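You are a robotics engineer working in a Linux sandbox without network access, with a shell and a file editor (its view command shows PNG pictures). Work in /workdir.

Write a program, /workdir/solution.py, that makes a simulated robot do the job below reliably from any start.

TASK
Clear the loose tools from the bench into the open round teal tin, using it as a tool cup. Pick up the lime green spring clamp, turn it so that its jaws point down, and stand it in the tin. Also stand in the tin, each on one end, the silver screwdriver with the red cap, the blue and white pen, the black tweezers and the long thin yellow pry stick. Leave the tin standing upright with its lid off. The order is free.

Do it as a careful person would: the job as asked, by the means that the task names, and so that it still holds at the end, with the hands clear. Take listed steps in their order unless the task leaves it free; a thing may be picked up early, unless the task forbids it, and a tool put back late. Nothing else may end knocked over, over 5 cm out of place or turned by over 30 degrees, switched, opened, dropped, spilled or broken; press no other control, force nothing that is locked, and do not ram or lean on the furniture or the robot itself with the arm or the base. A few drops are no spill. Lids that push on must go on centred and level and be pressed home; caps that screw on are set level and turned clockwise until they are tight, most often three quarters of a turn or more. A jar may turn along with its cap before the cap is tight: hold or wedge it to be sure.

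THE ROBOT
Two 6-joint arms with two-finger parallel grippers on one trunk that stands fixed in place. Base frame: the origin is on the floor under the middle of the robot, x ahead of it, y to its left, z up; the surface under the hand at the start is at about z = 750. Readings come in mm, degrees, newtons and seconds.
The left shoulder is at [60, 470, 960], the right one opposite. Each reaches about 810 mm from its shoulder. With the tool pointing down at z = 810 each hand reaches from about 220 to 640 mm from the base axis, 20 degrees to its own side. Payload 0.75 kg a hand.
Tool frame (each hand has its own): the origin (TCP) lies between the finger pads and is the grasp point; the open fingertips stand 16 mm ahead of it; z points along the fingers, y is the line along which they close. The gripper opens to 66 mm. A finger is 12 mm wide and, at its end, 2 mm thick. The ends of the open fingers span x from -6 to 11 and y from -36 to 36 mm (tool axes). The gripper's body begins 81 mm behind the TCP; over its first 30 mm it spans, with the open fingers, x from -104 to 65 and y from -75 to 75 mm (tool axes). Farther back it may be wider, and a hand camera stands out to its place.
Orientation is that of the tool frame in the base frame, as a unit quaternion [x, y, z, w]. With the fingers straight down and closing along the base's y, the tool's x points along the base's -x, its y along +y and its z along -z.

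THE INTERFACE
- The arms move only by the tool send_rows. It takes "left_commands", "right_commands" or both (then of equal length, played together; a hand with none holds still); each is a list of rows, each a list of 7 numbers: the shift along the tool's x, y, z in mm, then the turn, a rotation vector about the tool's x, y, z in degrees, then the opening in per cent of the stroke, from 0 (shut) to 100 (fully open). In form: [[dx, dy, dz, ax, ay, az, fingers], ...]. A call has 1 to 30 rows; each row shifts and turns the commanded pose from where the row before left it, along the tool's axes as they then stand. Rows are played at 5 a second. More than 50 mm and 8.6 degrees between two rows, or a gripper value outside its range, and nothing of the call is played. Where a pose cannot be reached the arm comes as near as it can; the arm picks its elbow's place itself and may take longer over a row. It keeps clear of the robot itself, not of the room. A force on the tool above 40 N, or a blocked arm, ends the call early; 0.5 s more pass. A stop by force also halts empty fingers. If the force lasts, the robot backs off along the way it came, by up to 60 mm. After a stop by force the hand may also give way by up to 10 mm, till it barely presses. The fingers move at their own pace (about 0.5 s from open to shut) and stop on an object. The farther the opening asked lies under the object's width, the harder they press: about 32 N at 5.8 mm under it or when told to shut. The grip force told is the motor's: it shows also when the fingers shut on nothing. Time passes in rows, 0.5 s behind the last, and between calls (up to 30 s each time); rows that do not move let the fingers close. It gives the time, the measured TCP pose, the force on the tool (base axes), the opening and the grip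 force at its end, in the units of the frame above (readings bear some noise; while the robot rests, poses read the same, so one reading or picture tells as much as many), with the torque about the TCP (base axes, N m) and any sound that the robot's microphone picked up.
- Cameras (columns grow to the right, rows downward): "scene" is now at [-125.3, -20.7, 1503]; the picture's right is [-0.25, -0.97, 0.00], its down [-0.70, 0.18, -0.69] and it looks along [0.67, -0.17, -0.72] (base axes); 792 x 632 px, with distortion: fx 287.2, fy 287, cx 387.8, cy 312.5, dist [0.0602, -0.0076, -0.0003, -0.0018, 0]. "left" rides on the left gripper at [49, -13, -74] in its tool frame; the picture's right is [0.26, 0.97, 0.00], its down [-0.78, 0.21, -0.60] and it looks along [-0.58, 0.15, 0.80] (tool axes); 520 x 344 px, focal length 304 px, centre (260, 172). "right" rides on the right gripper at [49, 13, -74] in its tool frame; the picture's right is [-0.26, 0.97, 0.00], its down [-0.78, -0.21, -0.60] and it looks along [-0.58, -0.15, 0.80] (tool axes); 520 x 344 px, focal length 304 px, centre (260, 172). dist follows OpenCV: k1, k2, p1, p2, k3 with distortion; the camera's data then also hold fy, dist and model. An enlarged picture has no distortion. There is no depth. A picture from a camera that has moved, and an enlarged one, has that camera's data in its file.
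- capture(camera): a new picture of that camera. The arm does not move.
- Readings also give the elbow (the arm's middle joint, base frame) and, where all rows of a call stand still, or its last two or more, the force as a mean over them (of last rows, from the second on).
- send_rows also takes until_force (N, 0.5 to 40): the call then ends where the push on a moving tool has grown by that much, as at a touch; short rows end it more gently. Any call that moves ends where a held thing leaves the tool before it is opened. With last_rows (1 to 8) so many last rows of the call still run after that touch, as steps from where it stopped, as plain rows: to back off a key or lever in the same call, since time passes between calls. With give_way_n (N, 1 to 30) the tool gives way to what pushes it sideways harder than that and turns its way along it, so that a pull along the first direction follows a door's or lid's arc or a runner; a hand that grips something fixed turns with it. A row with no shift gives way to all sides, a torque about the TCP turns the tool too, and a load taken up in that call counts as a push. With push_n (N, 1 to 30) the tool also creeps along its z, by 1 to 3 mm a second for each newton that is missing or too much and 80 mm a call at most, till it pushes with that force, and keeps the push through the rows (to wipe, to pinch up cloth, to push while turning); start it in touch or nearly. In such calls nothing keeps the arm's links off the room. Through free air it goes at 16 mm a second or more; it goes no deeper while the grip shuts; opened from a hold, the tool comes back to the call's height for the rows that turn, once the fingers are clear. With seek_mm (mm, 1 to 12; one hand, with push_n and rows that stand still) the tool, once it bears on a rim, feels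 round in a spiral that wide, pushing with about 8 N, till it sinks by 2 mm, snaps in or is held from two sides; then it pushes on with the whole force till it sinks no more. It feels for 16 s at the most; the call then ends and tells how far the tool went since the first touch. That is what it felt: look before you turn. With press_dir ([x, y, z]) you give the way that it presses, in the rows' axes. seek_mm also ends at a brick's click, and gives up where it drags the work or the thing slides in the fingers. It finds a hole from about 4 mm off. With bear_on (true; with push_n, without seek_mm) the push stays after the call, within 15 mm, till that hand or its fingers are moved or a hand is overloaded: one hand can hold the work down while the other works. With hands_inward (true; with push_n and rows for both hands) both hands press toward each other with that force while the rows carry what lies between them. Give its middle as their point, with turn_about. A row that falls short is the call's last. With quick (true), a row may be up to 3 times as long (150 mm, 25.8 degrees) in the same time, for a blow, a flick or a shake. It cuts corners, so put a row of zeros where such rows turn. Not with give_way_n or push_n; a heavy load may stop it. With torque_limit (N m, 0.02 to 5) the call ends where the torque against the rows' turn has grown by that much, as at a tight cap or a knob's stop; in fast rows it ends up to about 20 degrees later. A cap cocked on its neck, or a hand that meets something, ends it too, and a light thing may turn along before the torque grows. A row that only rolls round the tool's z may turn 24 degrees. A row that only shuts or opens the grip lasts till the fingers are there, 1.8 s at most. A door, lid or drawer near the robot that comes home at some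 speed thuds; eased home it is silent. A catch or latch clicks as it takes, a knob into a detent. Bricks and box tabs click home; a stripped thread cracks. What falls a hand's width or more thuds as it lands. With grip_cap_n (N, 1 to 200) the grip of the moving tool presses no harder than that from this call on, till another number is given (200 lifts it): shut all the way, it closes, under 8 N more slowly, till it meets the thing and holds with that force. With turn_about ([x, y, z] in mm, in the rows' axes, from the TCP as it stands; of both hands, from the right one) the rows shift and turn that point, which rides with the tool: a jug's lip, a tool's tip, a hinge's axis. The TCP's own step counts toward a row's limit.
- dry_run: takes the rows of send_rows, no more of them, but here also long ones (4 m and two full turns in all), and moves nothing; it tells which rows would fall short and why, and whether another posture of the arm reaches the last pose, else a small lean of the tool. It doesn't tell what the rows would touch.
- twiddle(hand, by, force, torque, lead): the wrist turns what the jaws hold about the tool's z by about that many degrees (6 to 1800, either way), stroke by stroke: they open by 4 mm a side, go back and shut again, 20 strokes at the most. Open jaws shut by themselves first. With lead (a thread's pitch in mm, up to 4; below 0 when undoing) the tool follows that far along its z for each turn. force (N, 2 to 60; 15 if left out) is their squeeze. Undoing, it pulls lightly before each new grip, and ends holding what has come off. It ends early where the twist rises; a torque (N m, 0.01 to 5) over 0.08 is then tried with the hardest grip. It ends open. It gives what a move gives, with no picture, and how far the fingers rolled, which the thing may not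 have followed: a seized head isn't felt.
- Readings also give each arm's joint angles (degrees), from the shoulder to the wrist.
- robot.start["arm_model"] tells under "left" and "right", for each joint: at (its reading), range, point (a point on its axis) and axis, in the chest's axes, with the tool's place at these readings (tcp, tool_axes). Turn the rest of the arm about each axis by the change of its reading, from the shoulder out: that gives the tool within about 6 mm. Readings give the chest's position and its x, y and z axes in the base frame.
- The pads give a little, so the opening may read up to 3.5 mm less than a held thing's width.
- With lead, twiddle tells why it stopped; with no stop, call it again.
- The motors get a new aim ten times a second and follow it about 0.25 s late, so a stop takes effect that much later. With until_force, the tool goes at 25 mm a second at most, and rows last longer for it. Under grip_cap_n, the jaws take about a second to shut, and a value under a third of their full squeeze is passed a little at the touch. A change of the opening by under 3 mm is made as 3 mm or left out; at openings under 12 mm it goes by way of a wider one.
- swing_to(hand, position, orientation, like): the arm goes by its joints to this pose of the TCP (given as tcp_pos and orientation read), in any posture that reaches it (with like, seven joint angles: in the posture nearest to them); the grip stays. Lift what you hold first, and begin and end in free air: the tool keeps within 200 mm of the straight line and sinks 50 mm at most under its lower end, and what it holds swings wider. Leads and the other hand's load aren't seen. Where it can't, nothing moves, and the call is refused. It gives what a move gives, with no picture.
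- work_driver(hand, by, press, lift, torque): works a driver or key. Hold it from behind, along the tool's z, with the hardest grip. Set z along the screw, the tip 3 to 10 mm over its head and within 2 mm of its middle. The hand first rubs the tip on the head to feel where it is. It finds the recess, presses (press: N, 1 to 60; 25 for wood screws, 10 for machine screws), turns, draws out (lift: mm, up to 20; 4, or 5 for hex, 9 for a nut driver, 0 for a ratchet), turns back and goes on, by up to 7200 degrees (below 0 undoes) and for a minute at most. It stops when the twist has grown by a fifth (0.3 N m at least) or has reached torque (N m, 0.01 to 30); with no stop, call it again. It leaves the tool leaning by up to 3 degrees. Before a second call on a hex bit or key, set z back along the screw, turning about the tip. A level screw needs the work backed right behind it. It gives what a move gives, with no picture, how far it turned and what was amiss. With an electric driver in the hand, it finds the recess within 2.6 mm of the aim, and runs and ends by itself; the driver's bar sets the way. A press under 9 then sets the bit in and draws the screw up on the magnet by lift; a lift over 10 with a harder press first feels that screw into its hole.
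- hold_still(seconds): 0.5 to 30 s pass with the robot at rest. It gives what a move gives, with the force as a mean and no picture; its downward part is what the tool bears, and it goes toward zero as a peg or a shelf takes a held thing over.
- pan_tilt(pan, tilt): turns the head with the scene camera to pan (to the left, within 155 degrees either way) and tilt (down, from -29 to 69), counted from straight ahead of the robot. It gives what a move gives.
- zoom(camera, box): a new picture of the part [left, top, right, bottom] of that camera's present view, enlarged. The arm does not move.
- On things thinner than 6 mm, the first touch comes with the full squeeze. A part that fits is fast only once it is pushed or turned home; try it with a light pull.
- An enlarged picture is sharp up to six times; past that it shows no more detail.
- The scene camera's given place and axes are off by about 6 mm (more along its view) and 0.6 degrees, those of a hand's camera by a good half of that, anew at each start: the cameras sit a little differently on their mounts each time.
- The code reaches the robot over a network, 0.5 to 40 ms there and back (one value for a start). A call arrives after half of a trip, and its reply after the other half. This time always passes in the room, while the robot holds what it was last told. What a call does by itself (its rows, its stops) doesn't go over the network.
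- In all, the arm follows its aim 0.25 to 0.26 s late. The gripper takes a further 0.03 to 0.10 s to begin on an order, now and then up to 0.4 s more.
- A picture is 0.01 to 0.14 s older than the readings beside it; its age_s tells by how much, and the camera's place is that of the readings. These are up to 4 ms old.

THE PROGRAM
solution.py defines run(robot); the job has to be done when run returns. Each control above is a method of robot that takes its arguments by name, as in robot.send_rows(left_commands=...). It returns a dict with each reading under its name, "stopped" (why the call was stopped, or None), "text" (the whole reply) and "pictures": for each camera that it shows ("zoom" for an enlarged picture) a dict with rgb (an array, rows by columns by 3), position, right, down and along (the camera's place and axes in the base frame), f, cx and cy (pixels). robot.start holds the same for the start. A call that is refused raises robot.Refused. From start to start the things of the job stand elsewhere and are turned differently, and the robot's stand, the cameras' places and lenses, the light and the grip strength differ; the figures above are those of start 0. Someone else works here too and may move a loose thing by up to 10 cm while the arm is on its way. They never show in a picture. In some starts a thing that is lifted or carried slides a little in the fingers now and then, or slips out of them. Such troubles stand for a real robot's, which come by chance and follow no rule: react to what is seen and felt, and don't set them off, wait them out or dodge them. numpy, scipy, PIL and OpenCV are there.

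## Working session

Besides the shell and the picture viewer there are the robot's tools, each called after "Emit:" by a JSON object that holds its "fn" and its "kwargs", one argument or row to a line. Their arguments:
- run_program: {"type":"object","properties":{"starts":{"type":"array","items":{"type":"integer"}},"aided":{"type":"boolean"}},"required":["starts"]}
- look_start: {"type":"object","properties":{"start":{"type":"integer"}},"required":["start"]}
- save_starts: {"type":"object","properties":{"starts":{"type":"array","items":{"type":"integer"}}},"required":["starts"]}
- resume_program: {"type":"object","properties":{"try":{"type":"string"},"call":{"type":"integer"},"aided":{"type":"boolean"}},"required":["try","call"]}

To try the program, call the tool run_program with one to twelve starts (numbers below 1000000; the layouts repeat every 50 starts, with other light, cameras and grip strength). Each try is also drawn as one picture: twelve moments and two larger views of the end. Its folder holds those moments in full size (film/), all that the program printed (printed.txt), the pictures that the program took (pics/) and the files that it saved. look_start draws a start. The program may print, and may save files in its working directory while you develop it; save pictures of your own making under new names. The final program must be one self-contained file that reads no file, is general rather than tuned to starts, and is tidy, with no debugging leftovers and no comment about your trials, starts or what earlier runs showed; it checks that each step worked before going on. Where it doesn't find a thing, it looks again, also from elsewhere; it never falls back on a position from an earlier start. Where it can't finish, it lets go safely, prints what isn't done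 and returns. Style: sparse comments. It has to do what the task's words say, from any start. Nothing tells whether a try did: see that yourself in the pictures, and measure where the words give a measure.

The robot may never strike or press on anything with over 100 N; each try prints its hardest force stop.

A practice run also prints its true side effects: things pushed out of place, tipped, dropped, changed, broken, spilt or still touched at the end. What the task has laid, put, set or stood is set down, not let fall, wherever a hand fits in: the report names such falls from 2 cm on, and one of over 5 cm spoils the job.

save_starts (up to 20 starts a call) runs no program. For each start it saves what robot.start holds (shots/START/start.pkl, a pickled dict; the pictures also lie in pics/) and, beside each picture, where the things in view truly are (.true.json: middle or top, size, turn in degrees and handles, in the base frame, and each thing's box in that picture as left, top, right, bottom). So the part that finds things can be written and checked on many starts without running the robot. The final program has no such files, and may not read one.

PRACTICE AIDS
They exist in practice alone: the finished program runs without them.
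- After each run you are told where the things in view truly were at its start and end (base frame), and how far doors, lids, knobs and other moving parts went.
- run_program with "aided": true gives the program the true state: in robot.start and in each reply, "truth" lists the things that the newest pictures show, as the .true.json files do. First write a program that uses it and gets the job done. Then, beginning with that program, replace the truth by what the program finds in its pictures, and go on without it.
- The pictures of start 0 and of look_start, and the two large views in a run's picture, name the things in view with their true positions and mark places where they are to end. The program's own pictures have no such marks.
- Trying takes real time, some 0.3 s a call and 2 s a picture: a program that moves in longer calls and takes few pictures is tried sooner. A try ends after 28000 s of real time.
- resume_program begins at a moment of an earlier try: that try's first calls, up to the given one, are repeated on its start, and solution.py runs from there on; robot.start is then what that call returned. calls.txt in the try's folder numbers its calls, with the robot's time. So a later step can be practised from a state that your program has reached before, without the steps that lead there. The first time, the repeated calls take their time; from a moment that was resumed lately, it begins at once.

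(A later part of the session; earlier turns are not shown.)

```bash
cd /workdir && cat src/kin.py src/arm.py && cat t41.py ok.py fin.py && ls runs | tail -30
```

```text
"""Stands the clamp, tweezers, pry stick, screwdriver and pen in the teal tin."""
import contextlib
import itertools

import cv2
import numpy as np
from scipy import ndimage
from scipy.spatial.transform import Rotation

# Lengths are in mm and angles in degrees, in the base frame unless noted.
BENCH = 750.0
UP = np.array([0.0, 0.0, 1.0])
TIN_RADIUS, TIN_BORE, TIN_FLOOR, TIN_RIM = 30.0, 28.0, BENCH + 3, BENCH + 62
LID_RADIUS, LID_TOP = 32.5, BENCH + 11

SIDE = {"left": -1.0, "right": 1.0}
SHOULDER = {"left": np.array([60.0, 470.0, 960.0]), "right": np.array([60.0, -470.0, 960.0])}
UPPER_ARM, FOREARM, HAND, CRANK = 305.94, 300.0, 200.0, 11.31
JOINT_LOW = np.array([-60.0, -60.0, 24.0, -90.0, 14.0, -170.0])
JOINT_HIGH = np.array([110.0, 66.0, 160.0, 165.0, 120.0, 170.0])
FINGERTIP = np.array([2.5, 0.0, 16.0])
PARK = np.array([-4.0, -28.0, 128.0, 0.0, 70.0, 0.0])
RANDOM = np.random.default_rng(0)


# ---------------------------------------------------------------- geometry

def unit(v):
    v = np.asarray(v, float)
    return v / np.linalg.norm(v, axis=-1, keepdims=True)


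def heading(deg):
    a = np.radians(deg)
    return np.stack([np.cos(a), np.sin(a), np.zeros_like(a)], -1)


def bearing(v):
    return np.degrees(np.arctan2(v[..., 1], v[..., 0]))


def turn(axis, deg):
    """Rotation matrices about a coordinate axis; deg may be an array."""
    a = np.radians(np.asarray(deg, float))
    i = "xyz".index(axis)
    j, k = (i + 1) % 3, (i + 2) % 3
    R = np.zeros(a.shape + (3, 3))
    R[..., i, i] = 1
    R[..., j, j] = R[..., k, k] = np.cos(a)
    R[..., k, j] = np.sin(a)
    R[..., j, k] = -np.sin(a)
    return R


def spin(rotvec_deg):
    return Rotation.from_rotvec(np.radians(rotvec_deg)).as_matrix()


def spin_of(R):
    return np.degrees(Rotation.from_matrix(R).as_rotvec())


def aligning(a, b):
    """The shortest rotation that takes direction a to direction b."""
    a, b = unit(a), unit(b)
    axis = np.cross(a, b)
    sine = np.linalg.norm(axis)
    return spin(axis / max(sine, 1e-9) * np.degrees(np.arctan2(sine, a @ b)))


def arm_frames(hand, q):
    """Elbow, wrist, TCP and tool orientation at the joint angles q."""
    q, s = np.asarray(q, float), SIDE[hand]
    yaw = turn("z", s * q[..., 0])
    fore = yaw @ turn("y", q[..., 1] + q[..., 2])
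    R = fore @ turn("z", s * q[..., 3]) @ turn("y", q[..., 4]) @ turn("z", s * q[..., 5])
    elbow = SHOULDER[hand] + UPPER_ARM * (yaw @ turn("y", q[..., 1] + CRANK))[..., 2]
    wrist = elbow + FOREARM * fore[..., 2]
    return elbow, wrist, wrist + HAND * R[..., 2], R


def fk(hand, q):
    return arm_frames(hand, q)[2:]


def ik(hand, p, R):
    """Elbow-up joint angles; a pose out of reach gives an almost stretched arm, which in_range rejects."""
    s = SIDE[hand]
    w = p - HAND * R[..., 2] - SHOULDER[hand]
    far = np.linalg.norm(w, axis=-1)
    d = np.clip(far, 50, UPPER_ARM + FOREARM - 2.2)
    az = bearing(w)
    lift = np.degrees(np.arccos(w[..., 2] / far) - np.arccos((UPPER_ARM**2 + d * d - FOREARM**2) / (2 * UPPER_ARM * d)))
    bend = np.degrees(np.arccos((d * d - UPPER_ARM**2 - FOREARM**2) / (2 * UPPER_ARM * FOREARM)))
    M = np.swapaxes(turn("z", az) @ turn("y", lift + bend), -1, -2) @ R
    roll = np.degrees(np.arctan2(M[..., 1, 2], M[..., 0, 2]))
    pitch = np.degrees(np.arccos(np.clip(M[..., 2, 2], -1, 1)))
    twist = np.degrees(np.arctan2(M[..., 2, 1], -M[..., 2, 0]))
    return np.stack([s * az, lift - CRANK, bend + CRANK, s * roll, pitch, s * twist], -1)


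def overreach(q, margin=0.0):
    return np.maximum(0, np.maximum(JOINT_LOW - q, q - JOINT_HIGH) + margin).sum(-1)


def in_range(q, margin=0.0):
    return overreach(q, margin) == 0


def hand_boxes(opening):
    """Boxes round the fingers and round the gripper's body: rows of x from, x to, half width, z from, z to."""
    h = opening / 2
    fingers = [(-5, 9, h + 4, 10, 16), (-9, 11, h + 8, 2, 10), (-14, 13, h + 14, -12, 2),
               (-18, 16, h + 21, -25, -12), (-22, 20, h + 27, -40, -25), (-30, 31, h + 32, -81, -40)]
    body = [(-28, 28, 75, -111, -81), (30, 68, 10, -110, -88), (-108, -30, 22, -138, -96), (-32, 32, 36, -235, -111)]
    return np.array(fingers, float), np.array(body, float)


def box_points(boxes):
    return np.array([(x, y, z) for x0, x1, half, z0, z1 in boxes for x in (x0, x1) for z in (z0, z1)
                     for y in np.linspace(-half, half, 2 + int(half / 22))])


def box_gap(boxes, points):
    """Distance of points, given in the tool frame, from the nearest box."""
    x, y, z = (points[..., i, None] for i in range(3))
    x0, x1, half, z0, z1 = boxes.T
    outside = np.stack([np.maximum(x0 - x, x - x1), np.abs(y) - half, np.maximum(z0 - z, z - z1)])
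    return (np.linalg.norm(np.maximum(outside, 0), axis=0) + np.minimum(outside.max(0), 0)).min(-1)


# ---------------------------------------------------------------- arms

class Arm:
    """Moves one arm, leading each joint by as much as friction makes it lag."""

    def __init__(self, robot, hand):
        self.robot, self.hand = robot, hand
        self.read(robot.start)
        self.command = (self.p, self.R)
        self.sense = np.zeros(6)
        self.opening = 66.0

    def read(self, reply):
        self.p = np.array(reply[self.hand + "_tcp_pos"], float)
        self.R = Rotation.from_quat(reply[self.hand + "_orientation"]).as_matrix()
        self.q = ik(self.hand, self.p, self.R)
        self.force = np.array(reply[self.hand + "_force"], float)
        self.width = reply[self.hand + "_grip_width"]

    def lead(self, q, sense):
        reach = np.linalg.norm((arm_frames(self.hand, q)[1] - SHOULDER[self.hand])[:2])
        return sense * np.array([0.15, 0.72 if sense[1] > 0 else 0.1 + 0.0034 * reach, 0.35, 0.2, 0.3, 0.2])

    def send(self, poses, opening=None):
        """Plays commanded poses; returns whether they all ran."""
        if opening is not None:
            self.opening = opening
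        rows, ends = [], []
        p0, R0 = self.command
        for p, R in poses:
            twist = spin_of(R0.T @ R)
            n = int(max(np.linalg.norm(p - p0) / 48, np.linalg.norm(twist) / 8.4)) + 1
            for i in range(n):
                shift = (R0 @ spin(twist * i / n)).T @ (p - p0) / n
                rows.append([*map(float, shift), *map(float, twist / n), float(np.clip(self.opening / 0.66, 0, 100))])
                ends.append((p0 + (p - p0) * (i + 1) / n, R0 @ spin(twist * (i + 1) / n)))
            p0, R0 = p, R
        for i in range(0, len(rows), 30):
            reply = self.robot.send_rows(**{self.hand + "_commands": rows[i:i + 30]})
            self.read(reply)
            self.command = ends[min(i + 30, len(rows)) - 1]
            if reply["stopped"] or "short by" in reply["text"]:
                self.command, self.sense = (self.p, self.R), np.zeros(6)
                return False
        return True

    def follow(self, path, opening=None, fresh=False):
        trim = np.clip(ik(self.hand, *self.command) - self.q - self.lead(self.q, self.sense), -0.6, 0.6) * (not fresh)
        poses, turning_point, before = [], self.q, self.sense
        for q in path:
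            moved = np.abs(q - turning_point) > 0.07
            self.sense = np.where(moved, np.sign(q - turning_point), self.sense)
            turning_point = np.where(moved, q, turning_point)
            kept = trim * (self.sense == before) * np.exp(-np.abs(q - self.q) / 12)
            poses.append(fk(self.hand, q + self.lead(q, self.sense) + kept))
        return self.send(poses, opening)

    def line(self, p, R=None, step=20.0, opening=None, fresh=False):
        R = self.R if R is None else R
        twist = spin_of(R @ self.R.T)
        n = int(max(np.linalg.norm(p - self.p) / step, np.linalg.norm(twist) / (0.25 * step))) + 1
        parts = np.linspace(0, 1, n + 1)[1:, None]
        path = ik(self.hand, self.p + parts * (p - self.p), spin(parts * twist) @ self.R)
        return self.follow(path, opening, fresh)

    def lag(self):
        return self.p[2] - self.command[0][2]

    def resync(self):
        """Makes up for any drift between the robot's commanded pose and the one kept here."""
        p, R = fk(self.hand, self.q + self.lead(self.q, self.sense))
        if np.linalg.norm(self.command[0] - p) > 7 or np.linalg.norm(spin_of(self.command[1] @ R.T)) > 1.5:
            self.command = (p, R)

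    def grip(self, opening, rows, rise=0.0):
        """Sets the fingers. A small rise of the command takes weight off the hand without lifting it."""
        if not self.send([(self.command[0] + rise * UP, self.command[1])] * rows, opening):
            self.send([self.command] * rows)

    def feel(self, end, rise=UP, point=np.zeros(3), step=2.0):
        """Leads a point of the tool frame down the line that rises from end, until something holds the hand back."""
        self.line(self.p - step * rise)
        lags, forces, steered = [], [], np.zeros(3)
        for _ in range(8 + int((self.p + self.R @ point - end) @ rise / step)):
            offset = self.p + self.R @ point - end
            if offset[2] < 0:
                return
            lags.append(self.lag())
            forces.append(self.force[2])
            steer = np.clip(steered - 0.45 * (offset - rise * offset[2] / rise[2]), -7, 7) - steered
            steered += steer
            if not self.send([(self.command[0] - step * rise + steer, self.command[1])]):
                return
            behind = self.lag() - np.median(lags[-6:])
            pressing = self.force[2] - np.median(forces[-6:]) > 3 or np.linalg.norm(self.force) > 34
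            if len(lags) > 1 and (behind > 1 and pressing or behind > 7):
                return
import glob,pickle,sys,numpy as np
N=['yellow pry stick','black tweezers','red capped screwdriver','blue pen','lime spring clamp']
R={n:[] for n in N}
for f in sorted(glob.glob('/workdir/runs/0[23]*/meta.pkl')):
    try: M=pickle.load(open(f,'rb'))
    except Exception: continue
    T={}
    for m in M:
        for t in m['truth']:
            if 'foot_top_z' in t: T[t['name']]=t
    for n in N:
        if n in T and T[n]['centre'][2]>785: R[n].append((T[n].get('tilt',0),T[n]['centre'][2],T[n]['foot_top_z'][1]-T[n]['foot_top_z'][0]))
for n in N:
    r=np.array(R[n]); print(n,len(r))
    for t in np.unique(r[:,0])[:14]: s=r[r[:,0]==t]; print('   tilt %d x%d z %s span %s'%(t,len(s),np.unique(s[:,1]).astype(int),np.unique(s[:,2]).astype(int)))
"""End state of aided tries: lowest point, top and offset of each tool; close-ups in v/a.png"""
from sv import *
N=['lime spring clamp','black tweezers','yellow pry stick','red capped screwdriver','blue pen']; ims=[]
for d in sys.argv[1:]:
    M=surveys(d); T={}
    for m in M:
        for t in m['truth']:
            if t.get('centre') and 'foot_top_z' in t: T[t['name']]=t
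    if T: print(d[5:],' '.join('%s %.0f-%.0f'%(n.split()[-1][:3],*(np.array(T[n]['foot_top_z'])-750)) for n in N if n in T))
    i=max(k for k,m in enumerate(M) if any(f['tag']=='standing' for f in m.get('fits',[])))
    for m in M[i-1:i+1]:
        v=view_of(m); f=[f for f in M[i]['fits'] if f['tag']=='standing'][0]
        v.position,v.axes=f['cam'][0 if m is M[i-1] else 1]
        c=v.project(f['tin']+[0,0,70]); r=95*v.f[0]/np.linalg.norm(v.position-f['tin'])
        A=np.array([[160/r,0,160-160/r*c[0]],[0,160/r,160-160/r*c[1]]]); a=cv2.warpAffine((255*(v.rgb/255.)**0.7).astype(np.uint8),A,(320,320),flags=cv2.INTER_CUBIC)
        if v.axes[2,1]>0: a=a[::-1,::-1].copy()
        cv2.putText(a,d.split('start')[1],(5,25),0,0.8,(255,255,0),2); ims.append(a)
sheet(ims,min(6,len(ims)),320,320)
"""End close-ups of final-build tries: the last tin zoom and the last hand picture -> v/a.png"""
import sys,glob,json,cv2,numpy as np
tiles=[]
for d in sys.argv[1:]:
    fs=sorted(glob.glob(d+'/pics/*.png'),key=lambda f:int(f.split('/')[-1].split('_')[0]))
    i=max(k for k,f in enumerate(fs) if f.endswith(('left.png','right.png')))
    j=max(k for k in range(i) if fs[k].endswith('zoom.png'))
    for f in (fs[j],fs[i]):
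        a=cv2.imread(f); h,w=a.shape[:2]
        if 'zoom' in f: a=a[:, (w-h)//2:(w+h)//2]
        else: a=a[:, (w-h)//2:(w+h)//2][::-1,::-1]
        a=cv2.resize((255*(a/255.)**0.75).astype(np.uint8),(380,380),interpolation=cv2.INTER_AREA)
        cv2.putText(a,d.split('start')[1],(5,25),0,0.8,(0,255,255),2); tiles.append(a)
cols=4
while len(tiles)%cols: tiles.append(np.zeros_like(tiles[0]))
cv2.imwrite('v/a.png',np.vstack([np.hstack(tiles[i:i+cols]) for i in range(0,len(tiles),cols)]))
039_start202
039_start207
039_start213
039_start224
040_start34
040_start35
040_start36
040_start37
040_start38
040_start39
041_start40
041_start41
041_start42
041_start43
041_start44
041_start45
041_start46
041_start47
041_start48
041_start49
042_start160038
042_start277704
042_start30440
042_start415
042_start52196
042_start5923
042_start648232
042_start7346
042_start830511
042_start91847
```

```bash
cd /workdir && cat src/cam.py src/see.py && cat src/dbg.py build.sh
```

```text
# ---------------------------------------------------------------- cameras

WOOD_TINT = np.array([0.19, 0.0, -0.37])
WORK_AREA = np.array([(x, y, BENCH) for x in range(330, 561, 8) for y in range(-350, 451, 8)])


def ramp(x, low, high):
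    return np.clip((x - low) / (high - low), 0, 1)


def balanced(rgb, cast):
    """The picture without its cast. Burnt-out white stays white, and burnt-out red on wood is restored."""
    r, g, b = (rgb * np.exp(-cast * ramp(rgb.min(-1, keepdims=True), 250, 220))).transpose(2, 0, 1)
    restored = g * np.clip(np.sqrt(g / (b + 1)), 1, 1.22) * ramp(rgb[..., 0], 240, 250)
    return np.dstack([np.maximum(r, restored), g, b]).astype(np.float32)


def colour_maps(logs):
    """How much each pixel is of each colour. Black and dull are log scales, of use only in differences."""
    r, g, b = logs.transpose(2, 0, 1)
    red, blue = r - g, b - g
    wood = ramp(red, -0.03, 0.04) * ramp(red, 0.5, 0.4) * ramp(red - blue, 0.2, 0.32) * ramp(red - blue, 1.25, 1.05)
    lit = (wood > 0.9) & (g > 4.0)
    light = logs.max(-1) - (np.median(r[lit]) if lit.any() else 5.1)
    return {
        "lime": ramp(red, -0.02, -0.14) * ramp(blue - red, -0.1, -0.3),
        "yellow": ramp(blue + red, -0.4, -0.7) * ramp(red, -0.08, 0.0) * ramp(red, 0.42, 0.3),
        "blue": ramp(blue, 0.2, 0.45) * ramp(red, 0.1, 0.0),
        "red": ramp(red, 0.5, 0.8) * ramp(blue, -0.35, -0.15),
        "grey": ramp(np.abs(red - blue + 0.05), 0.4, 0.2) * ramp(np.abs(red), 0.25, 0.15) * ramp(light, -1.7, -1.2),
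        "teal": ramp(red, -0.1, -0.25) * ramp(blue, -0.3, -0.15) * ramp(blue, 0.35, 0.2),
        "wood": wood * ramp(light, -1.3, -0.9),
        "black": -light / 0.7 - 0.8 * ramp(blue, 0.2, 0.4),
        "dull": -r,
    }


class View:
    """A picture and its camera, whose given place is moved by shift.
    Casts gathers the colour casts of that camera's pictures; their median is taken out."""

    def __init__(self, picture, casts, shift=0.0):
        self.position = np.array(picture["position"], float) + shift
        axes = np.array([picture[k] for k in ("right", "down", "along")], float).T
        self.axes = Rotation.from_matrix(axes).as_matrix()
        self.f = np.array([picture["f"], picture.get("fy", picture["f"])], float)
        self.centre = np.array([picture["cx"], picture["cy"]], float)
        self.dist = picture.get("dist")
        self.size = np.array(picture["rgb"].shape[1::-1])
        rgb = cv2.GaussianBlur(picture["rgb"].astype(np.float32), (0, 0), 0.8)
        casts += self.cast_on_wood(rgb)
        self.logs = np.log(balanced(rgb, np.median(casts or [np.zeros(3)], 0)) + 10)
        self.as_read, self.change = (self.position, self.axes), None
        maps = colour_maps(self.logs)
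        self.layer = {name: i for i, name in enumerate(maps)}
        self.maps = np.concatenate(list(maps.values())).astype(np.float32)
        self.clear = np.ones(picture["rgb"].shape[:2], np.float32)

    def cast_on_wood(self, rgb):
        """The cast, as a list of one or none, from the bench top where that is not dark, burnt out or paled by glare."""
        uv = self.project(WORK_AREA[(WORK_AREA - self.position) @ self.axes[:, 2] > 20])
        u, v = uv[((uv >= 0) & (uv < self.size)).all(1)].astype(int).T
        if len(u) < 200:
            return []
        logs = np.log(rgb[v, u] + 10)
        tints = (logs - logs[:, 1:2])[(logs[:, 1] > np.percentile(logs[:, 1], 60) - 0.4) & (rgb[v, u].max(1) < 245)]
        if len(tints) < 0.3 * len(logs):
            return []
        warmth = tints[:, 0] - tints[:, 2]
        return [np.median(tints[warmth >= np.median(warmth)], 0) - WOOD_TINT]

    def since(self, earlier, target):
        """Takes over the correction of an earlier view from the same place, and notes what has changed near the target."""
        self.position = self.position + earlier.position - earlier.as_read[0]
        self.axes = earlier.axes @ earlier.as_read[1].T @ self.axes
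        creep = np.c_[np.eye(2), self.project(target) - earlier.project(target)]
        self.change = self.logs - cv2.warpAffine(earlier.logs, creep, self.logs.shape[1::-1], borderMode=cv2.BORDER_REPLICATE)
        return self

    def project(self, points):
        d = (np.asarray(points, np.float32) - self.position.astype(np.float32)) @ self.axes.astype(np.float32)
        xy = d[..., :2] / np.maximum(d[..., 2:], 1)
        if self.dist is not None:
            r2 = (xy**2).sum(-1, keepdims=True)
            xy = xy * (1 + self.dist[0] * r2 + self.dist[1] * r2**2)
        return self.centre.astype(np.float32) + self.f.astype(np.float32) * xy

    def on_level(self, pixels, z):
        xy = (np.asarray(pixels, float) - self.centre) / self.f
        d = np.concatenate([xy, np.ones_like(xy[..., :1])], -1) @ self.axes.T
        return self.position + d * (z - self.position[2]) / np.minimum(d[..., 2:], -1e-3)

    def pixels_of(self, colour):
        i, height = self.layer[colour], self.size[1]
        return self.maps[i * height:(i + 1) * height]

    def colour_at(self, uv, colours):
        """Colours names one map, or one for each place along the last axis of the pixels."""
        rows = np.array([self.layer[c] for c in np.atleast_1d(colours)], np.float32) * int(self.size[1])
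        return lookup(self.maps, uv[..., 0] - 0.5, np.clip(uv[..., 1] - 0.5, 0, int(self.size[1]) - 1) + rows)

    def seen_at(self, uv):
        return lookup(self.clear, uv[..., 0] - 0.5, uv[..., 1] - 0.5, cv2.BORDER_CONSTANT)

    def hide(self, points, margin=0):
        """Leaves out the part of the picture that a body with these corners covers."""
        hull = cv2.convexHull(np.clip(self.project(points), -9999, 9999).astype(np.int32))
        cv2.fillConvexPoly(self.clear, hull, 0)
        cv2.polylines(self.clear, [hull], True, 0, 2 * int(margin) + 1)

    def hide_fingers(self, arm):
        h = arm.width / 2
        for side in (-1, 1):
            corners = [(x, side * y, z) for xs, ys, z in (((-4, 8), (h, h + 2), 16), ((-22, 22), (h + 6, h + 30), -45))
                       for x in xs for y in ys]
            self.hide(arm.p + np.array(corners) @ arm.R.T, self.f[0] / 50)


def lookup(image, u, v, border=cv2.BORDER_REPLICATE):
    rows = (np.resize(a.astype(np.float32, copy=False), (a.size // 256 + 1, 256)) for a in (u, v))
    found = cv2.remap(image, *rows, cv2.INTER_LINEAR, borderMode=border)
    return found.reshape(-1, *image.shape[2:])[:u.size].reshape(u.shape + image.shape[2:])


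def box_corners(centre, half):
    return centre + np.array([(x, y, z) for x in (-1, 1) for y in (-1, 1) for z in (-1, 1)]) * half


def pillar(centre, radius, top):
    ring = centre * [1, 1, 0] + radius * heading(np.arange(0, 360, 20.0))
    return np.concatenate([ring + BENCH * UP, ring + top * UP])


# ---------------------------------------------------------------- seeing

KNOT_CELLS = 8
SEEN_IN_TIN = {"clamp": 0.6, "tweezers": 0.07, "stick": 0.02, "screwdriver": 0.03, "pen": 0.09}

# Stretches of each tool from its tail to its head: where the stretch ends, its colour, and there
# how far its two arms lie from the middle, their half width and their half height.
SHAPES = {
    "clamp": [(0, "lime", 15, 2.2, 5), (46, "lime", 4.3, 4, 5), (77, "lime", 2.7, 2.7, 5)],
    "open clamp": [(0, "lime", 4.2, 2.2, 5), (46, "lime", 4.5, 4, 5), (77, "lime", 9.7, 2.7, 5)],
    "screwdriver": [(0, "red", 0, 5.5, 5.5), (10, "red", 0, 5.5, 5.5), (10.1, "grey", 0, 3, 3), (45, "grey", 0, 3, 3),
                    (49, "grey", 0, 4.5, 4.5), (94, "grey", 0, 4.5, 4.5), (103, "grey", 0, 2, 2),
                    (103.1, "black", 0, 1, 1), (128, "black", 0, 1, 1)],
    "pen": [(0, "blue", 0, 3, 3), (4, "blue", 0, 5.5, 5.5), (38, "blue", 0, 5.5, 5.5), (97, "grey", 0, 4.7, 4.7),
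            (126, "blue", 0, 4.7, 4.7), (136, "blue", 0, 1, 1)],
    "tweezers": [(0, "black", 0, 1, 3.5), (16, "black", 0.8, 0.8, 4), (62, "black", 3.6, 0.8, 4.5),
                 (112, "black", 4.4, 0.6, 1.2)],
    "stick": [(0, "yellow", 0, 2.5, 2.5), (114, "yellow", 0, 2.5, 2.5), (124, "yellow", 0, 0.8, 0.8)],
}


def outline(shape, step):
    """Stations along a shape, with one more beyond each end."""
    ends, colours, *sizes = zip(*SHAPES[shape])
    count = round(ends[-1] / step)
    along = np.concatenate([[-2], (np.arange(count) + 0.5) * ends[-1] / count, [ends[-1] + 2]])
    part = np.clip(np.searchsorted(ends, along), 0, len(ends) - 1)
    return along, np.array(colours)[part], *(np.interp(along, ends, size) for size in sizes)


def standing_out(view, shape, tail, axis, across, step, tin, on_wood):
    """For each pose and station: how well the tool stands out from both its sides, and whether that is in view."""
    along, colours, spread, half_width, half_height = outline(shape, step)
    middle = (tail[:, None] + along[:, None] * axis[:, None]).astype(np.float32)
    sight = view.position - (tail + along.mean() * axis)
    sideways = unit(np.cross(axis, sight))
    facing = (sideways * across).sum(-1, keepdims=True)
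    flat, edgewise = np.abs(facing), np.sqrt(np.maximum(1 - facing**2, 0))
    sizes = half_width * flat, half_height * edgewise
    half = np.where(spread > 0, np.add(*sizes), np.hypot(*sizes))
    uv = view.project(middle)
    wide = view.project(middle + sideways[:, None]) - uv
    arm = view.project(middle + spread[:, None] * (np.sign(facing) * across)[:, None]) - uv if spread.any() else 0
    inner = arm + np.maximum(half - spread * flat, 0)[..., None] / 2 * wide
    outer = arm + (half + 1 + 0.3 * step)[..., None] * wide
    probes = uv + np.stack([inner, -inner, outer, -outer])
    a, b, left, right = view.colour_at(probes, colours)
    value = np.clip((a + b) / 2 - np.maximum(left, right), -0.2, 1)
    if view.change is not None:
        a, b, left, right = lookup(view.change, probes[..., 0] - 0.5, probes[..., 1] - 0.5)
        fresh = np.minimum(*(np.abs((a + b) / 2 - side).sum(-1) for side in (left, right))) - np.abs(left - right).sum(-1) / 4
        value = 0.4 * value + 0.6 * np.clip(fresh / 0.7, 0, 1)
    if on_wood:
        value *= view.colour_at(uv + np.stack([outer + 2 * wide, -outer - 2 * wide]), "wood").mean(0)**2
    seen = view.seen_at(uv) * np.where(colours == "red", 2.5, 1)
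    if tin is not None:
        seen *= over_rim(view, middle, tin) * np.linalg.norm(np.cross(axis, unit(sight)), axis=-1, keepdims=True)
    return value, seen


def over_rim(view, points, tin):
    """Whether the camera sees points that are in or above the tin."""
    sight = view.position - points
    back = (TIN_RIM - points[..., 2]) / sight[..., 2]
    mouth = np.hypot(points[..., 0] + back * sight[..., 0] - tin[0], points[..., 1] + back * sight[..., 1] - tin[1])
    return np.where(back > 0, ramp(mouth, TIN_BORE, TIN_BORE - 2), 1)


def match(views, shape, poses, step, tin=None, on_wood=False):
    """About 0.8 where the views show the whole tool plainly, and below 0 where it is missing."""
    values = []
    for view in views:
        value, seen = standing_out(view, shape, *poses, step, tin, on_wood)
        beyond = (seen * np.maximum(value, 0))[:, [0, -1]].sum(1)
        values.append(((seen * (value - 0.15))[:, 1:-1].sum(1) - beyond) / (value.shape[1] - 2))
    return (np.mean(values, 0) + np.min(values, 0)) / 2


def clamp_match(views, tin):
    """A measure of how well a clamp in the tin explains the lime there; its arms hide too much for outlines."""
    along, _, spread, _, _ = (a[1:-1] for a in outline("clamp", 5.0))
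    patches = []
    for view in views:
        zone = np.zeros_like(view.clear)
        cv2.fillConvexPoly(zone, cv2.convexHull(view.project(pillar(tin, 46, TIN_RIM + 24)).astype(np.int32)), 1)
        v, u = np.nonzero(view.pixels_of("lime") * zone > 0.5)
        patches.append((np.c_[u, v] + 0.5)[RANDOM.permutation(len(u))[:60]])

    def measure(tail, axis, across):
        spine = tail[:, None, None] + along[:, None] * axis[:, None, None]
        arms = spine + np.outer([-1, 1], spread)[..., None] * across[:, None, None]
        total = 0
        for view, pixels in zip(views, patches):
            uv = view.project(arms)
            seen = view.seen_at(uv) * over_rim(view, arms, tin)
            total = total + (seen * (view.colour_at(uv, "lime") - 0.8)).mean((1, 2))
            if len(pixels):
                first, span = uv[:, :, None, 0], uv[:, :, None, -1] - uv[:, :, None, 0]
                part = np.clip(((pixels - first) * span).sum(-1) / ((span**2).sum(-1) + 1), 0, 1)
                apart = np.linalg.norm(pixels - first - part[..., None] * span, axis=-1).min(1)
                apart *= np.linalg.norm(view.position - tin) / view.f[0]
                total = total + (1 / (1 + (apart / 7)**2)).mean(1)
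        return total / len(views)

    return measure


def climb(score, seeds, spread, climbers=16, rounds=14, brood=30):
    """The best parameters found by random steps from the best seeds. Score takes them and a coarseness."""
    values = np.concatenate([score(part, 7.0) for part in np.array_split(seeds, len(seeds) // 4000 + 1)])
    best = []
    for _ in range(min(climbers, len(seeds))):
        best.append(seeds[values.argmax()])
        values[(np.abs(seeds - best[-1]) <= spread).all(1)] = -np.inf
    best = np.array(best)
    for i in range(rounds):
        keep = max(2, round(climbers * 0.87**i))
        best = best[:keep]
        steps = RANDOM.standard_t(3, (len(best), brood * climbers // keep, len(spread))) * spread * 0.8**i
        steps *= RANDOM.random(steps.shape) < 0.7
        steps[:, 0] = 0
        tried = best[:, None] + steps
        values = score(tried.reshape(-1, len(spread)), 5.0 if i < rounds / 3 else 2.5).reshape(len(best), -1)
        best = tried[np.arange(len(best)), values.argmax(1)][np.argsort(-values.max(1))]
    return best[0], values.max()


def spots_of(view, colour, z, count):
    """Random places on the level z at which the picture shows thin things of a colour."""
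    image = view.pixels_of(colour)
    if colour == "black":
        image = ramp(cv2.morphologyEx(image, cv2.MORPH_TOPHAT, np.ones((25, 25))), 0.4, 0.9)
    v, u = np.nonzero(image * view.clear > 0.5)
    chosen = RANDOM.permutation(len(u))[:count]
    return view.on_level(np.c_[u[chosen], v[chosen]] + 0.5, z)


def evenly(spots, cell, count):
    """Draws from the spots so that every square of that size which holds any is as likely as the next."""
    firsts = np.unique(np.round(spots[:, :2] / cell), axis=0, return_index=True)[1]
    return spots[RANDOM.choice(firsts, count)]


def lying_poses(name, params):
    axis = heading(params[:, 2])
    middle = np.c_[params[:, :2], np.full(len(params), BENCH + TOOLS[name]["height"] / 2)]
    return middle - axis * TOOLS[name]["length"] / 2, axis, np.cross(UP, axis)


def lying_near(views, tool, off, askew, on_wood=False):
    """The tool as seen near where it is thought to lie, and how well it matches."""
    thought, doubt = np.array([*tool.middle[:2], bearing(tool.axis)]), np.array([off, off, askew])
< truncated lines 288-350 >
... TIN_RIM) + params[:, 3:5] @ np.eye(2, 3) - foot), heading(6 * params[:, 5])

    def score(params, step):
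        radii = np.stack([np.hypot(params[:, 0], params[:, 1]), np.hypot(params[:, 3], params[:, 4])])
        height, slid = params[:, 2], (params - thought)[:, :2]
        cost = 0.01 * np.maximum(0, radii - room).sum(0) + 0.015 * np.log1p((slid**2).sum(1) / off**2)
        cost += 0.002 * np.abs(height) + 0.01 * np.maximum(0, -3 - height) + 0.1 * np.maximum(0, height - 45)
        poses = upright_poses(tool.name, tool.end, *pose(params))
        return (lime(*poses) if lime else match(views, tool.name, poses, step, tin)) - cost

    lime = clamp_match(views, tin) if tool.name == "clamp" else None
    count = 6000
    near = thought + RANDOM.normal(size=(count // 3, 6)) * 3
    mouths = heading(RANDOM.uniform(0, 360, count)) * room * RANDOM.random((count, 1))**0.3
    feet = np.c_[thought[:2] + RANDOM.normal(size=(count, 2)) * off, RANDOM.exponential(4, count)]
    far = np.c_[feet, mouths[:, :2], RANDOM.uniform(0, 30, count)]
    found, value = climb(score, np.concatenate([near, far]), np.full(6, 2.5), rounds=16, brood=40)
    foot, rise, across = pose(found[None])
    return Upright(tool.name, tool.end, foot[0], rise[0], upright_poses(tool.name, 1, foot, rise, across)[2][0]), value


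def tin_match(view, centres, step, turns=None):
    """How well the picture shows an open tin at each of the places, the camera being turned by turns."""
    gap = 0.6 + 0.35 * step
    toward = bearing(view.position - centres)[:, None]
    ring = heading(toward + np.linspace(0, 360, round(120 / step), endpoint=False))
    far = heading(toward + np.linspace(95, 265, round(60 / step)))
    wall = heading(toward + np.repeat([-85, 85], round(24 / step)))
    base = heading(toward + np.linspace(-60, 60, round(24 / step)))
    levels = np.tile(np.linspace(BENCH + 8, TIN_RIM - 2, round(24 / step)), 2)[:, None]

    def read(colour, ways, radius, z):
        points = centres[:, None] + radius * ways + (z - BENCH) * UP
        if turns is not None:
            points = view.position + (points - view.position) @ turns
        uv = view.project(points)
        return view.colour_at(uv, colour), view.seen_at(uv)

    def edge(colour, ways, radius, z, contrast):
        (inside, seen), (outside, _) = (read(colour, ways, radius + way * gap, z) for way in (-1, 1))
        return (np.clip((inside - outside) / contrast, -0.3, 1) * seen).mean(1)

    hollow, lip = (read("black", ring, radius, TIN_RIM)[0] for radius in (TIN_BORE - gap - 0.5, TIN_BORE + 1))
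    rim = np.clip((hollow - lip) / 0.5, -0.3, 1)
    teal = read("teal", ring, TIN_BORE - 4, TIN_RIM)[0].mean(1)
    sides = 0.8 * edge("dull", far, TIN_RADIUS, TIN_RIM, 0.9) + 0.5 * edge("dull", wall, TIN_RADIUS, levels, 0.6)
    bodiless = ramp(read("black", base, TIN_RADIUS, BENCH + 28)[0], 0.7, 0.3).mean(1)
    return (sides + 0.7 * edge("dull", base, TIN_RADIUS, BENCH, 0.4) + 1.5 * rim.mean(1) + 0.5 * teal - 1.5 * bodiless) / 4


def tin_near(views, seeds):
    """The tin's place, sought from the seeds, and how well it matches."""
    def score(xy, step):
        return np.mean([tin_match(view, xy @ np.eye(2, 3) + BENCH * UP, step) for view in views], 0)

    if not len(seeds):
        return None, -1.0
    seeds = evenly(seeds, 12, 12000)[:, :2] + RANDOM.normal(size=(12000, 2)) * 8
    found, value = climb(score, seeds, np.full(2, 3.0), 16, 12, 16)
    return np.append(found, BENCH), value


def find_lid(view):
    """The lid's place and how well it matches: a teal disc with wood around it."""
    ring = heading(np.arange(0, 360, 15.0))

    def score(xy, step):
        def share(colour, radius):
            uv = view.project((xy @ np.eye(2, 3) + LID_TOP * UP)[:, None] + radius * ring)
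            return (view.colour_at(uv, colour) * view.seen_at(uv)).mean(1)

        return (share("teal", 15) + share("teal", LID_RADIUS - 2) - share("teal", LID_RADIUS + 3) + share("wood", 46)) / 3

    spots = spots_of(view, "teal", LID_TOP, 4000)
    if not len(spots):
        return None, -1.0
    found, value = climb(score, spots[:, :2], np.full(2, 3.0), 8, 10, 16)
    return np.append(found, BENCH), value


def hide_tin(bench, view):
    view.hide(pillar(bench.tin, TIN_RADIUS + 3, TIN_RIM), 1)
    for tool in bench.standing.values():
        view.hide(box_corners(tool.points()[:, None], 7).reshape(-1, 3), 1)


def draw_charts(bench, view):
    """Whatever is not wood, nor a thing of the job, may be equipment as tall as the picture allows.
    What the tools in the tin screen off is taken from the last picture with the tin empty."""
    hide_tin(bench, view)
    screened = view.clear == 0
    if bench.lid is not None:
        view.hide(pillar(bench.lid, LID_RADIUS + 3, LID_TOP), 2)
    for tool in bench.lying.values():
        view.hide(np.concatenate([pillar(end, tool.spec["half_width"], BENCH + 10) for end in tool.points()[::8]]), 1)
    cells = CHART_CORNER + CHART_CELL * np.stack(np.indices(CHART_SIZE), -1)
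    u, v = np.moveaxis(view.project(cells) - 0.5, -1, 0)
    bare, warmth = view.pixels_of("wood"), view.logs[..., 0] - view.logs[..., 2]
    usual = np.median(lookup(warmth, u[..., 0], v[..., 0])[lookup(bare, u[..., 0], v[..., 0]) > 0.5])
    bare = ndimage.median_filter(np.maximum(bare * (warmth < usual + 0.2), 1 - view.clear), 3)
    if bench.standing:
        bare[screened] = bench.bare[screened]
    else:
        bench.bare = bare
    wood = lookup(ndimage.grey_opening(bare, 5), u, v, cv2.BORDER_CONSTANT) > 0.5
    patches, _ = ndimage.label(ndimage.binary_erosion(wood[..., 0], iterations=7))
    wide = np.isin(patches, 1 + np.flatnonzero(np.bincount(patches.ravel())[1:] > 150))
    spots, _ = ndimage.label(~wood[..., 0], np.ones((3, 3)))
    wood[np.bincount(spots.ravel())[spots] <= KNOT_CELLS] = True
    top = ndimage.binary_dilation(wide, iterations=13, mask=wood[..., 0])
    behind_edge = np.cumsum(top, 0) > 3
    solid = np.logical_and.accumulate(~wood, 2) & behind_edge[..., None] & (cells[..., 2] <= BENCH + EQUIPMENT_HEIGHT)
    bench.room = CHART_CELL * ndimage.distance_transform_edt(top)
    outside, inside = ndimage.distance_transform_edt(~solid), ndimage.distance_transform_edt(solid)
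    bench.headroom = CHART_CELL * (outside - inside + solid - 0.5)


def align_on_tin(view, tin):
    """Corrects the camera of a view so that it sees the tin where that stands; returns how well it matches."""
    look = unit(np.append(tin[:2], TIN_RIM) - view.position)
    side = unit(np.cross(look, UP))
    frame = np.array([side, np.cross(look, side), look])
    doubt = np.array([6.0, 6.0, 4.0, 4.0, 12.0])

    # The turn of the camera about its three axes, and its place: round the tin in height, and along its view.
    def camera(params):
        orbit = spin(params[:, 3:4] * side)
        shift = (orbit @ look) * (params[:, 4:] - distance) + distance * look
        return orbit @ spin(params[:, :3] * [1, 1, 2] @ frame), shift

    def score(params, step):
        turns, shift = camera(params)
        return tin_match(view, tin - shift, step, turns) - 0.01 * ((params / doubt)**2).sum(1)

    distance = np.linalg.norm(np.append(tin[:2], TIN_RIM) - view.position)
    seeds = RANDOM.normal(size=(8000, 5)) * doubt * [1, 1, 0.3, 0.5, 0.5]
    found, value = climb(score, seeds, np.array([0.5, 0.5, 1.0, 2.0, 5.0]), 8, 16, 40)
    turns, shift = camera(found[None])
    view.axes, view.position = turns[0] @ view.axes, view.position + shift[0]
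    return value


import pickle, time, os, traceback
LOG = open('log.txt', 'w'); META = []; TRUTH = []; STATE = dict(n=0, t=0)
NAMES = dict(screwdriver='red capped screwdriver', pen='blue pen', tweezers='black tweezers', stick='yellow pry stick', clamp='lime spring clamp')
def wrap(deg): return (deg + 180) % 360 - 180
def fmt(x):
    if isinstance(x, (float, np.floating)): return '%.2f' % x
    if isinstance(x, np.ndarray): return '[' + ' '.join('%.1f' % v for v in x.ravel()) + ']'
    return str(x)
def log(*a): LOG.write('%3d ' % STATE['n'] + ' '.join(fmt(x) for x in a) + '\n'); LOG.flush()
class Spy:
    def __init__(self, robot): self.r = robot; self.start = robot.start; self.Refused = robot.Refused
    def __getattr__(self, name):
        def call(**k):
            reply = getattr(self.r, name)(**k); STATE['n'] += 1; STATE['t'] = reply.get('time_s', STATE['t'])
            if name not in ('zoom', 'capture'):
                import re
                shape = re.sub(r'[-0-9.]+', '#', reply['text'])
                for line in shape.splitlines():
                    if line not in STATE.setdefault('lines', set()) and name == 'send_rows' and STATE['n'] > 2 or 'short' in line or 'reach' in line:
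                        log('TEXT', reply['text'].splitlines()[shape.splitlines().index(line)][:300])
                    STATE['lines'].add(line)
            if reply.get('stopped'): log('STOP', reply['stopped'])
            if name in ('zoom', 'capture'):
                TRUTH[:] = reply.get('truth', [])
                META.append(dict(n=STATE['n'], truth=list(TRUTH), keys=[x for x in reply if x not in ('pictures', 'truth', 'text')]))
            return reply
        return call
def spy(owner, name, before=None, after=None):
    f = owner[name] if isinstance(owner, dict) else getattr(owner, name)
    def g(*a, **k):
        if before: before(*a, **k)
        r = f(*a, **k)
        if after: after(r, *a, **k)
        return r
    if isinstance(owner, dict): owner[name] = g
    else: setattr(owner, name, g)
def keep(tag, **k):
    if META: META[-1].setdefault('fits', []).append(dict(tag=tag, **k))
def cams(views): return [(v.position, v.axes) for v in views]
def lean(t): return 'lean %.0f@%.0f' % (np.degrees(np.arccos(t.rise[2])), bearing(t.rise))
G = globals()
def a_near(r, views, tool, off, askew, on_wood=False):
    if not on_wood:
        log('  near', r[1], (r[0].middle - tool.middle)[:2], float(wrap(bearing(r[0].axis) - bearing(tool.axis)))); keep('near', tool=vars(r[0]), prior=vars(tool))
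spy(G, 'lying_near', after=a_near)
def a_any(r, view, name, allowed): STATE.setdefault('any', []).append('%s %.2f' % (name[:3], r[1]))
spy(G, 'lying_anywhere', after=a_any)
def a_tin(r, views, seeds): STATE.setdefault('any', []).append('tin %.2f' % r[1]); STATE['tin'] = r[1]
spy(G, 'tin_near', after=a_tin)
spy(G, 'find_lid', after=lambda r, v: STATE.setdefault('any', []).append('lid %.2f' % r[1]))
def a_survey(r, job):
    b = job.bench
    log('SURVEY t=%.0f' % STATE['t'], ', '.join(STATE.pop('any', [])), 'tin', b.tin, *[n[:3] + fmt(np.array([*t.middle[:2], bearing(t.axis)])) for n, t in b.lying.items()])
    keep('survey', tin=b.tin, lid=b.lid, lying={n: vars(t) for n, t in b.lying.items()})
    if not os.path.exists('bench.pkl') and b.room is not None:
        pickle.dump(dict(tin=b.tin, lid=b.lid, lying={n: (t.middle, t.axis) for n, t in b.lying.items()}, room=b.room.astype(np.float16), headroom=b.headroom.astype(np.float16)), open('bench.pkl', 'wb'))
spy(Job, 'survey', before=lambda j: STATE.pop('any', 0), after=a_survey)
spy(Job, 'pick', before=lambda j, g, t: log('PICK', t.name, g.hand, np.array([g.end, g.reach, g.tilt, g.roll, g.skew, g.cost]), "aside %d" % g.aside, "fix", j.scene_shift[:2]), after=lambda r, j, g, t: log('  lifted', j.arms[g.hand].width, 'grip z', j.taken[1][2] - g.pose(t)[0][2]))
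spy(Job, 'relay', before=lambda j, g, t, s: log('RELAY to', s.middle[:2], float(bearing(s.axis))))
spy(Job, 'lay', before=lambda j, g, p, R: log('  lay', p))
def a_feel(r, arm, end, rise=UP, point=np.zeros(3), step=2.0):
    o = arm.p + arm.R @ point - end; log('  felt', bool(o[2] > 0), arm.p - STATE['p0'], 'astray', (o - rise * o[2] / rise[2])[:2], 'force', arm.force)
def b_feel(arm, end, rise=UP, point=np.zeros(3), step=2.0):
    STATE.update(p0=arm.p)
    if step == 3.0: log('  online', float(np.linalg.norm(np.cross(arm.p + arm.R @ point - end, rise))))
spy(Arm, 'feel', before=b_feel, after=a_feel)
def a_align(r, view, tin): log('  align', r, 'tin', STATE['tin'], tin[:2], spin_of(view.axes @ STATE['cam'][1].T), view.position - STATE['cam'][0]); keep('align', cam=cams([view]), tin=tin)
spy(G, 'align_on_tin', before=lambda v, t: STATE.update(cam=(v.position, v.axes)), after=a_align)
def a_standing(r, views, tool, tin, off):
    log('    in', tool.name, r[1], r[0].foot - tin - [0, 0, 3], lean(r[0])); keep('standing', tool=vars(r[0]), prior=vars(tool), cam=cams(views), tin=tin)
spy(G, 'standing_near', after=a_standing)
def a_held(r, views, tool, reach, tin, off, askew):
    log('  held', r[1], r[0].foot - tool.foot, '%.1f deg' % np.degrees(np.arccos(np.clip(r[0].rise @ tool.rise, -1, 1))), 'tin', STATE['tin']); keep('held', tool=vars(r[0]), prior=vars(tool), cam=cams(views), tin=tin, reach=reach)
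spy(G, 'held_near', after=a_held)
def a_way(r, bench, grasp, blocked):
    STATE['floor'] = r[0]; log('  way', (r[0] - bench.tin)[:2], 'lean %.0f@%.0f' % (np.degrees(np.arccos(r[2][2])), bearing(r[2])), 'az %.0f' % bearing(r[1][:, 2]))
spy(G, 'way_in', after=a_way)
def a_lower(r, job, grasp, earlier, spot, blocked):
    arm = job.arms[grasp.hand]
    log('  DOWN' if r else '  NOT IN', (arm.p + arm.R @ grasp.foot if r else blocked[-1] if blocked else np.zeros(3)) - job.bench.tin - [0, 0, 3])
def b_sync(arm): STATE['c0'] = arm.command
def a_sync(r, arm):
    if arm.command is not STATE['c0']: log('RESYNC', arm.hand, STATE['c0'][0] - arm.command[0], spin_of(STATE['c0'][1] @ arm.command[1].T))
spy(Arm, 'resync', before=b_sync, after=a_sync)
spy(Job, 'lower_in', after=a_lower)
def a_route(r, bench, hand, start, goal, opening, load, other):
    gap = path_gap(bench, hand, r, opening, load, other)
    if gap.min() < 8: log('  tight route', hand, gap[0], gap.min(), gap[-1])
spy(G, 'route', after=a_route)
TRACE = open('trace.txt', 'w')
def a_read(r, arm, reply):
    if hasattr(arm, 'command'):
        import inspect
        who = [f.function for f in inspect.stack(0)[2:7] if f.function not in ('g', 'send', 'follow')]
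        TRACE.write('%3d %s %-14s p %s cmd-p %s F %s w %.1f/%.0f g %.0f q %s\n' % (STATE['n'], arm.hand[0], '<'.join(who[:2]), fmt(arm.p), fmt(STATE['cmd'] - arm.p), fmt(arm.force), arm.width, arm.opening, reply[arm.hand + '_finger_force'], np.round(arm.q).astype(int))); TRACE.flush()
spy(Arm, 'read', after=a_read)
spy(Arm, 'send', before=lambda arm, poses, *a, **k: STATE.update(cmd=poses[-1][0]))
_init = Setback.__init__
def _setback(self, *a): log('SETBACK', *a); _init(self, *a)
Setback.__init__ = _setback
_run = run
def run(robot):
    try: _run(Spy(robot))
    except Exception: log(traceback.format_exc()); print(traceback.format_exc()[-600:])
    finally:
        log('END t=%.0f' % STATE['t']); pickle.dump(META, open('meta.pkl', 'wb'))
#!/bin/sh
cd /workdir; cat src/kin.py src/plan.py src/arm.py src/cam.py src/see.py src/job.py > solution.py
[ "$1" = final ] || cat src/dbg.py >> solution.py
python -m pyflakes solution.py 2>/dev/null; python -m py_compile solution.py
```

```bash
cd /workdir && ls runs/042_start277704 runs/039_start224 && ls runs | cut -d_ -f1 | uniq -c | tr '\n' ' ' && grep -E "PICK|way|DOWN|    in " runs/039_start224/log.txt | head -70; sed -n '/^def lying_near/,/^def tin_match/p' src/see.py
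```

```text
runs/039_start224:
calls.txt
film
film.png
pics
printed.txt
solution.py

runs/042_start277704:
calls.txt
film
film.png
pics
printed.txt
solution.py
      1 002       1 003       1 004       2 005       1 006       1 007       1 008       4 009       1 010       6 011       8 012       1 013       1 014       1 015       1 016       8 017       8 018       1 019       1 020       8 021       1 022       1 023       8 024       8 025       1 026       1 027       4 028       8 029       4 030      10 031       6 034       4 035      10 036      10 037      10 038       4 039       6 040      10 041      10 042 def lying_near(views, tool, off, askew, on_wood=False):
    """The tool as seen near where it is thought to lie, and how well it matches."""
    thought, doubt = np.array([*tool.middle[:2], bearing(tool.axis)]), np.array([off, off, askew])

    def score(params, step):
        value = match(views, tool.name, lying_poses(tool.name, params), step, on_wood=on_wood)
        return value - 0.01 * (((params - thought) / doubt)**2).sum(1)

    found, value = climb(score, thought + 1.4 * doubt * RANDOM.normal(size=(3000, 3)), np.array([2.5, 2.5, 2.5]), 8)
    return Lying(tool.name, found, heading(found[2])), value


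def lying_anywhere(view, name, allowed):
    """The best match for a tool among the allowed places, and how good it is."""
    length = TOOLS[name]["length"]
    key = SHAPES[name][0][1]
    spots = spots_of(view, key, BENCH + 4, 60000)
    spots = spots[allowed(spots)]
    if not len(spots):
        return None, -1.0
    spots = evenly(spots, 6, 16000)
    angles = RANDOM.uniform(0, 360, len(spots))
    ends, colours = zip(*[part[:2] for part in SHAPES[name]])
    keyed = [s for s in range(1, length) if colours[np.searchsorted(ends, s)] == key]
    middles = spots + (length / 2 - RANDOM.choice(keyed, len(spots)))[:, None] * heading(angles)

    def score(params, step):
        return match([view], name, lying_poses(name, params), step, on_wood=True) - ~allowed(params)

    found, _ = climb(score, np.c_[middles[:, :2], angles], np.array([4.0, 4.0, 3.0]))
    tools = [lying_near([view], Lying(name, found, end * heading(found[2])), 5, 2, True) for end in (1, -1)]
    return max(tools, key=lambda pair: pair[1])


def upright_poses(name, end, foot, rise, across):
    across = unit(across - (across * rise).sum(-1, keepdims=True) * rise)
    return (foot + TOOLS[name]["length"] * rise, -rise, across) if end > 0 else (foot, rise, across)


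def held_near(views, tool, reach, tin, off, askew):
    """The tool, held at reach above its foot, as seen near where it is thought to hang, and how well it matches."""
    shape = "open clamp" if tool.name == "clamp" else tool.name
    doubt = np.array([off, off, 0.7 * off, *[reach * np.radians(askew)] * 2])

    def pose(params):
        rise = unit(reach * tool.rise + params[:, 3:] @ np.eye(2, 3))
        return tool.foot + params[:, :3] + reach * (tool.rise - rise), rise

    def score(params, step):
        poses = upright_poses(tool.name, tool.end, *pose(params), tool.across)
        return match(views, shape, poses, step, tin) - 0.02 * np.log1p((params / doubt)**2 / 2).sum(1)

    found, value = climb(score, doubt * RANDOM.standard_t(5, (16000, 5)), np.full(5, 3.0), rounds=16, brood=40)
    foot, rise = pose(found[None])
    return Upright(tool.name, tool.end, foot[0], rise[0], tool.across), value


def standing_near(views, tool, tin, off):
    """A tool in the tin as seen, its foot thought to be within about off of where it was, and how well it matches."""
    room = TIN_BORE - min(tool.spec["half_width"], 4)
    mouth = tool.foot + tool.rise * (TIN_RIM - tool.foot[2]) / tool.rise[2]
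    thought = np.array([*(tool.foot - tin)[:2], tool.foot[2] - TIN_FLOOR, *(mouth - tin)[:2], bearing(tool.across) / 6])

    def pose(params):
        foot = np.append(tin[:2], TIN_FLOOR) + params[:, :3]
        return foot, unit(np.append(tin[:2], TIN_RIM) + params[:, 3:5] @ np.eye(2, 3) - foot), heading(6 * params[:, 5])

    def score(params, step):
        radii = np.stack([np.hypot(params[:, 0], params[:, 1]), np.hypot(params[:, 3], params[:, 4])])
        height, slid = params[:, 2], (params - thought)[:, :2]
        cost = 0.01 * np.maximum(0, radii - room).sum(0) + 0.015 * np.log1p((slid**2).sum(1) / off**2)
        cost += 0.002 * np.abs(height) + 0.01 * np.maximum(0, -3 - height) + 0.1 * np.maximum(0, height - 45)
        poses = upright_poses(tool.name, tool.end, *pose(params))
        return (lime(*poses) if lime else match(views, tool.name, poses, step, tin)) - cost

    lime = clamp_match(views, tin) if tool.name == "clamp" else None
    count = 6000
    near = thought + RANDOM.normal(size=(count // 3, 6)) * 3
    mouths = heading(RANDOM.uniform(0, 360, count)) * room * RANDOM.random((count, 1))**0.3
    feet = np.c_[thought[:2] + RANDOM.normal(size=(count, 2)) * off, RANDOM.exponential(4, count)]
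    far = np.c_[feet, mouths[:, :2], RANDOM.uniform(0, 30, count)]
    found, value = climb(score, np.concatenate([near, far]), np.full(6, 2.5), rounds=16, brood=40)
    foot, rise, across = pose(found[None])
    return Upright(tool.name, tool.end, foot[0], rise[0], upright_poses(tool.name, 1, foot, rise, across)[2][0]), value


def tin_match(view, centres, step, turns=None):grep: runs/039_start224/log.txt: No such file or directory
```

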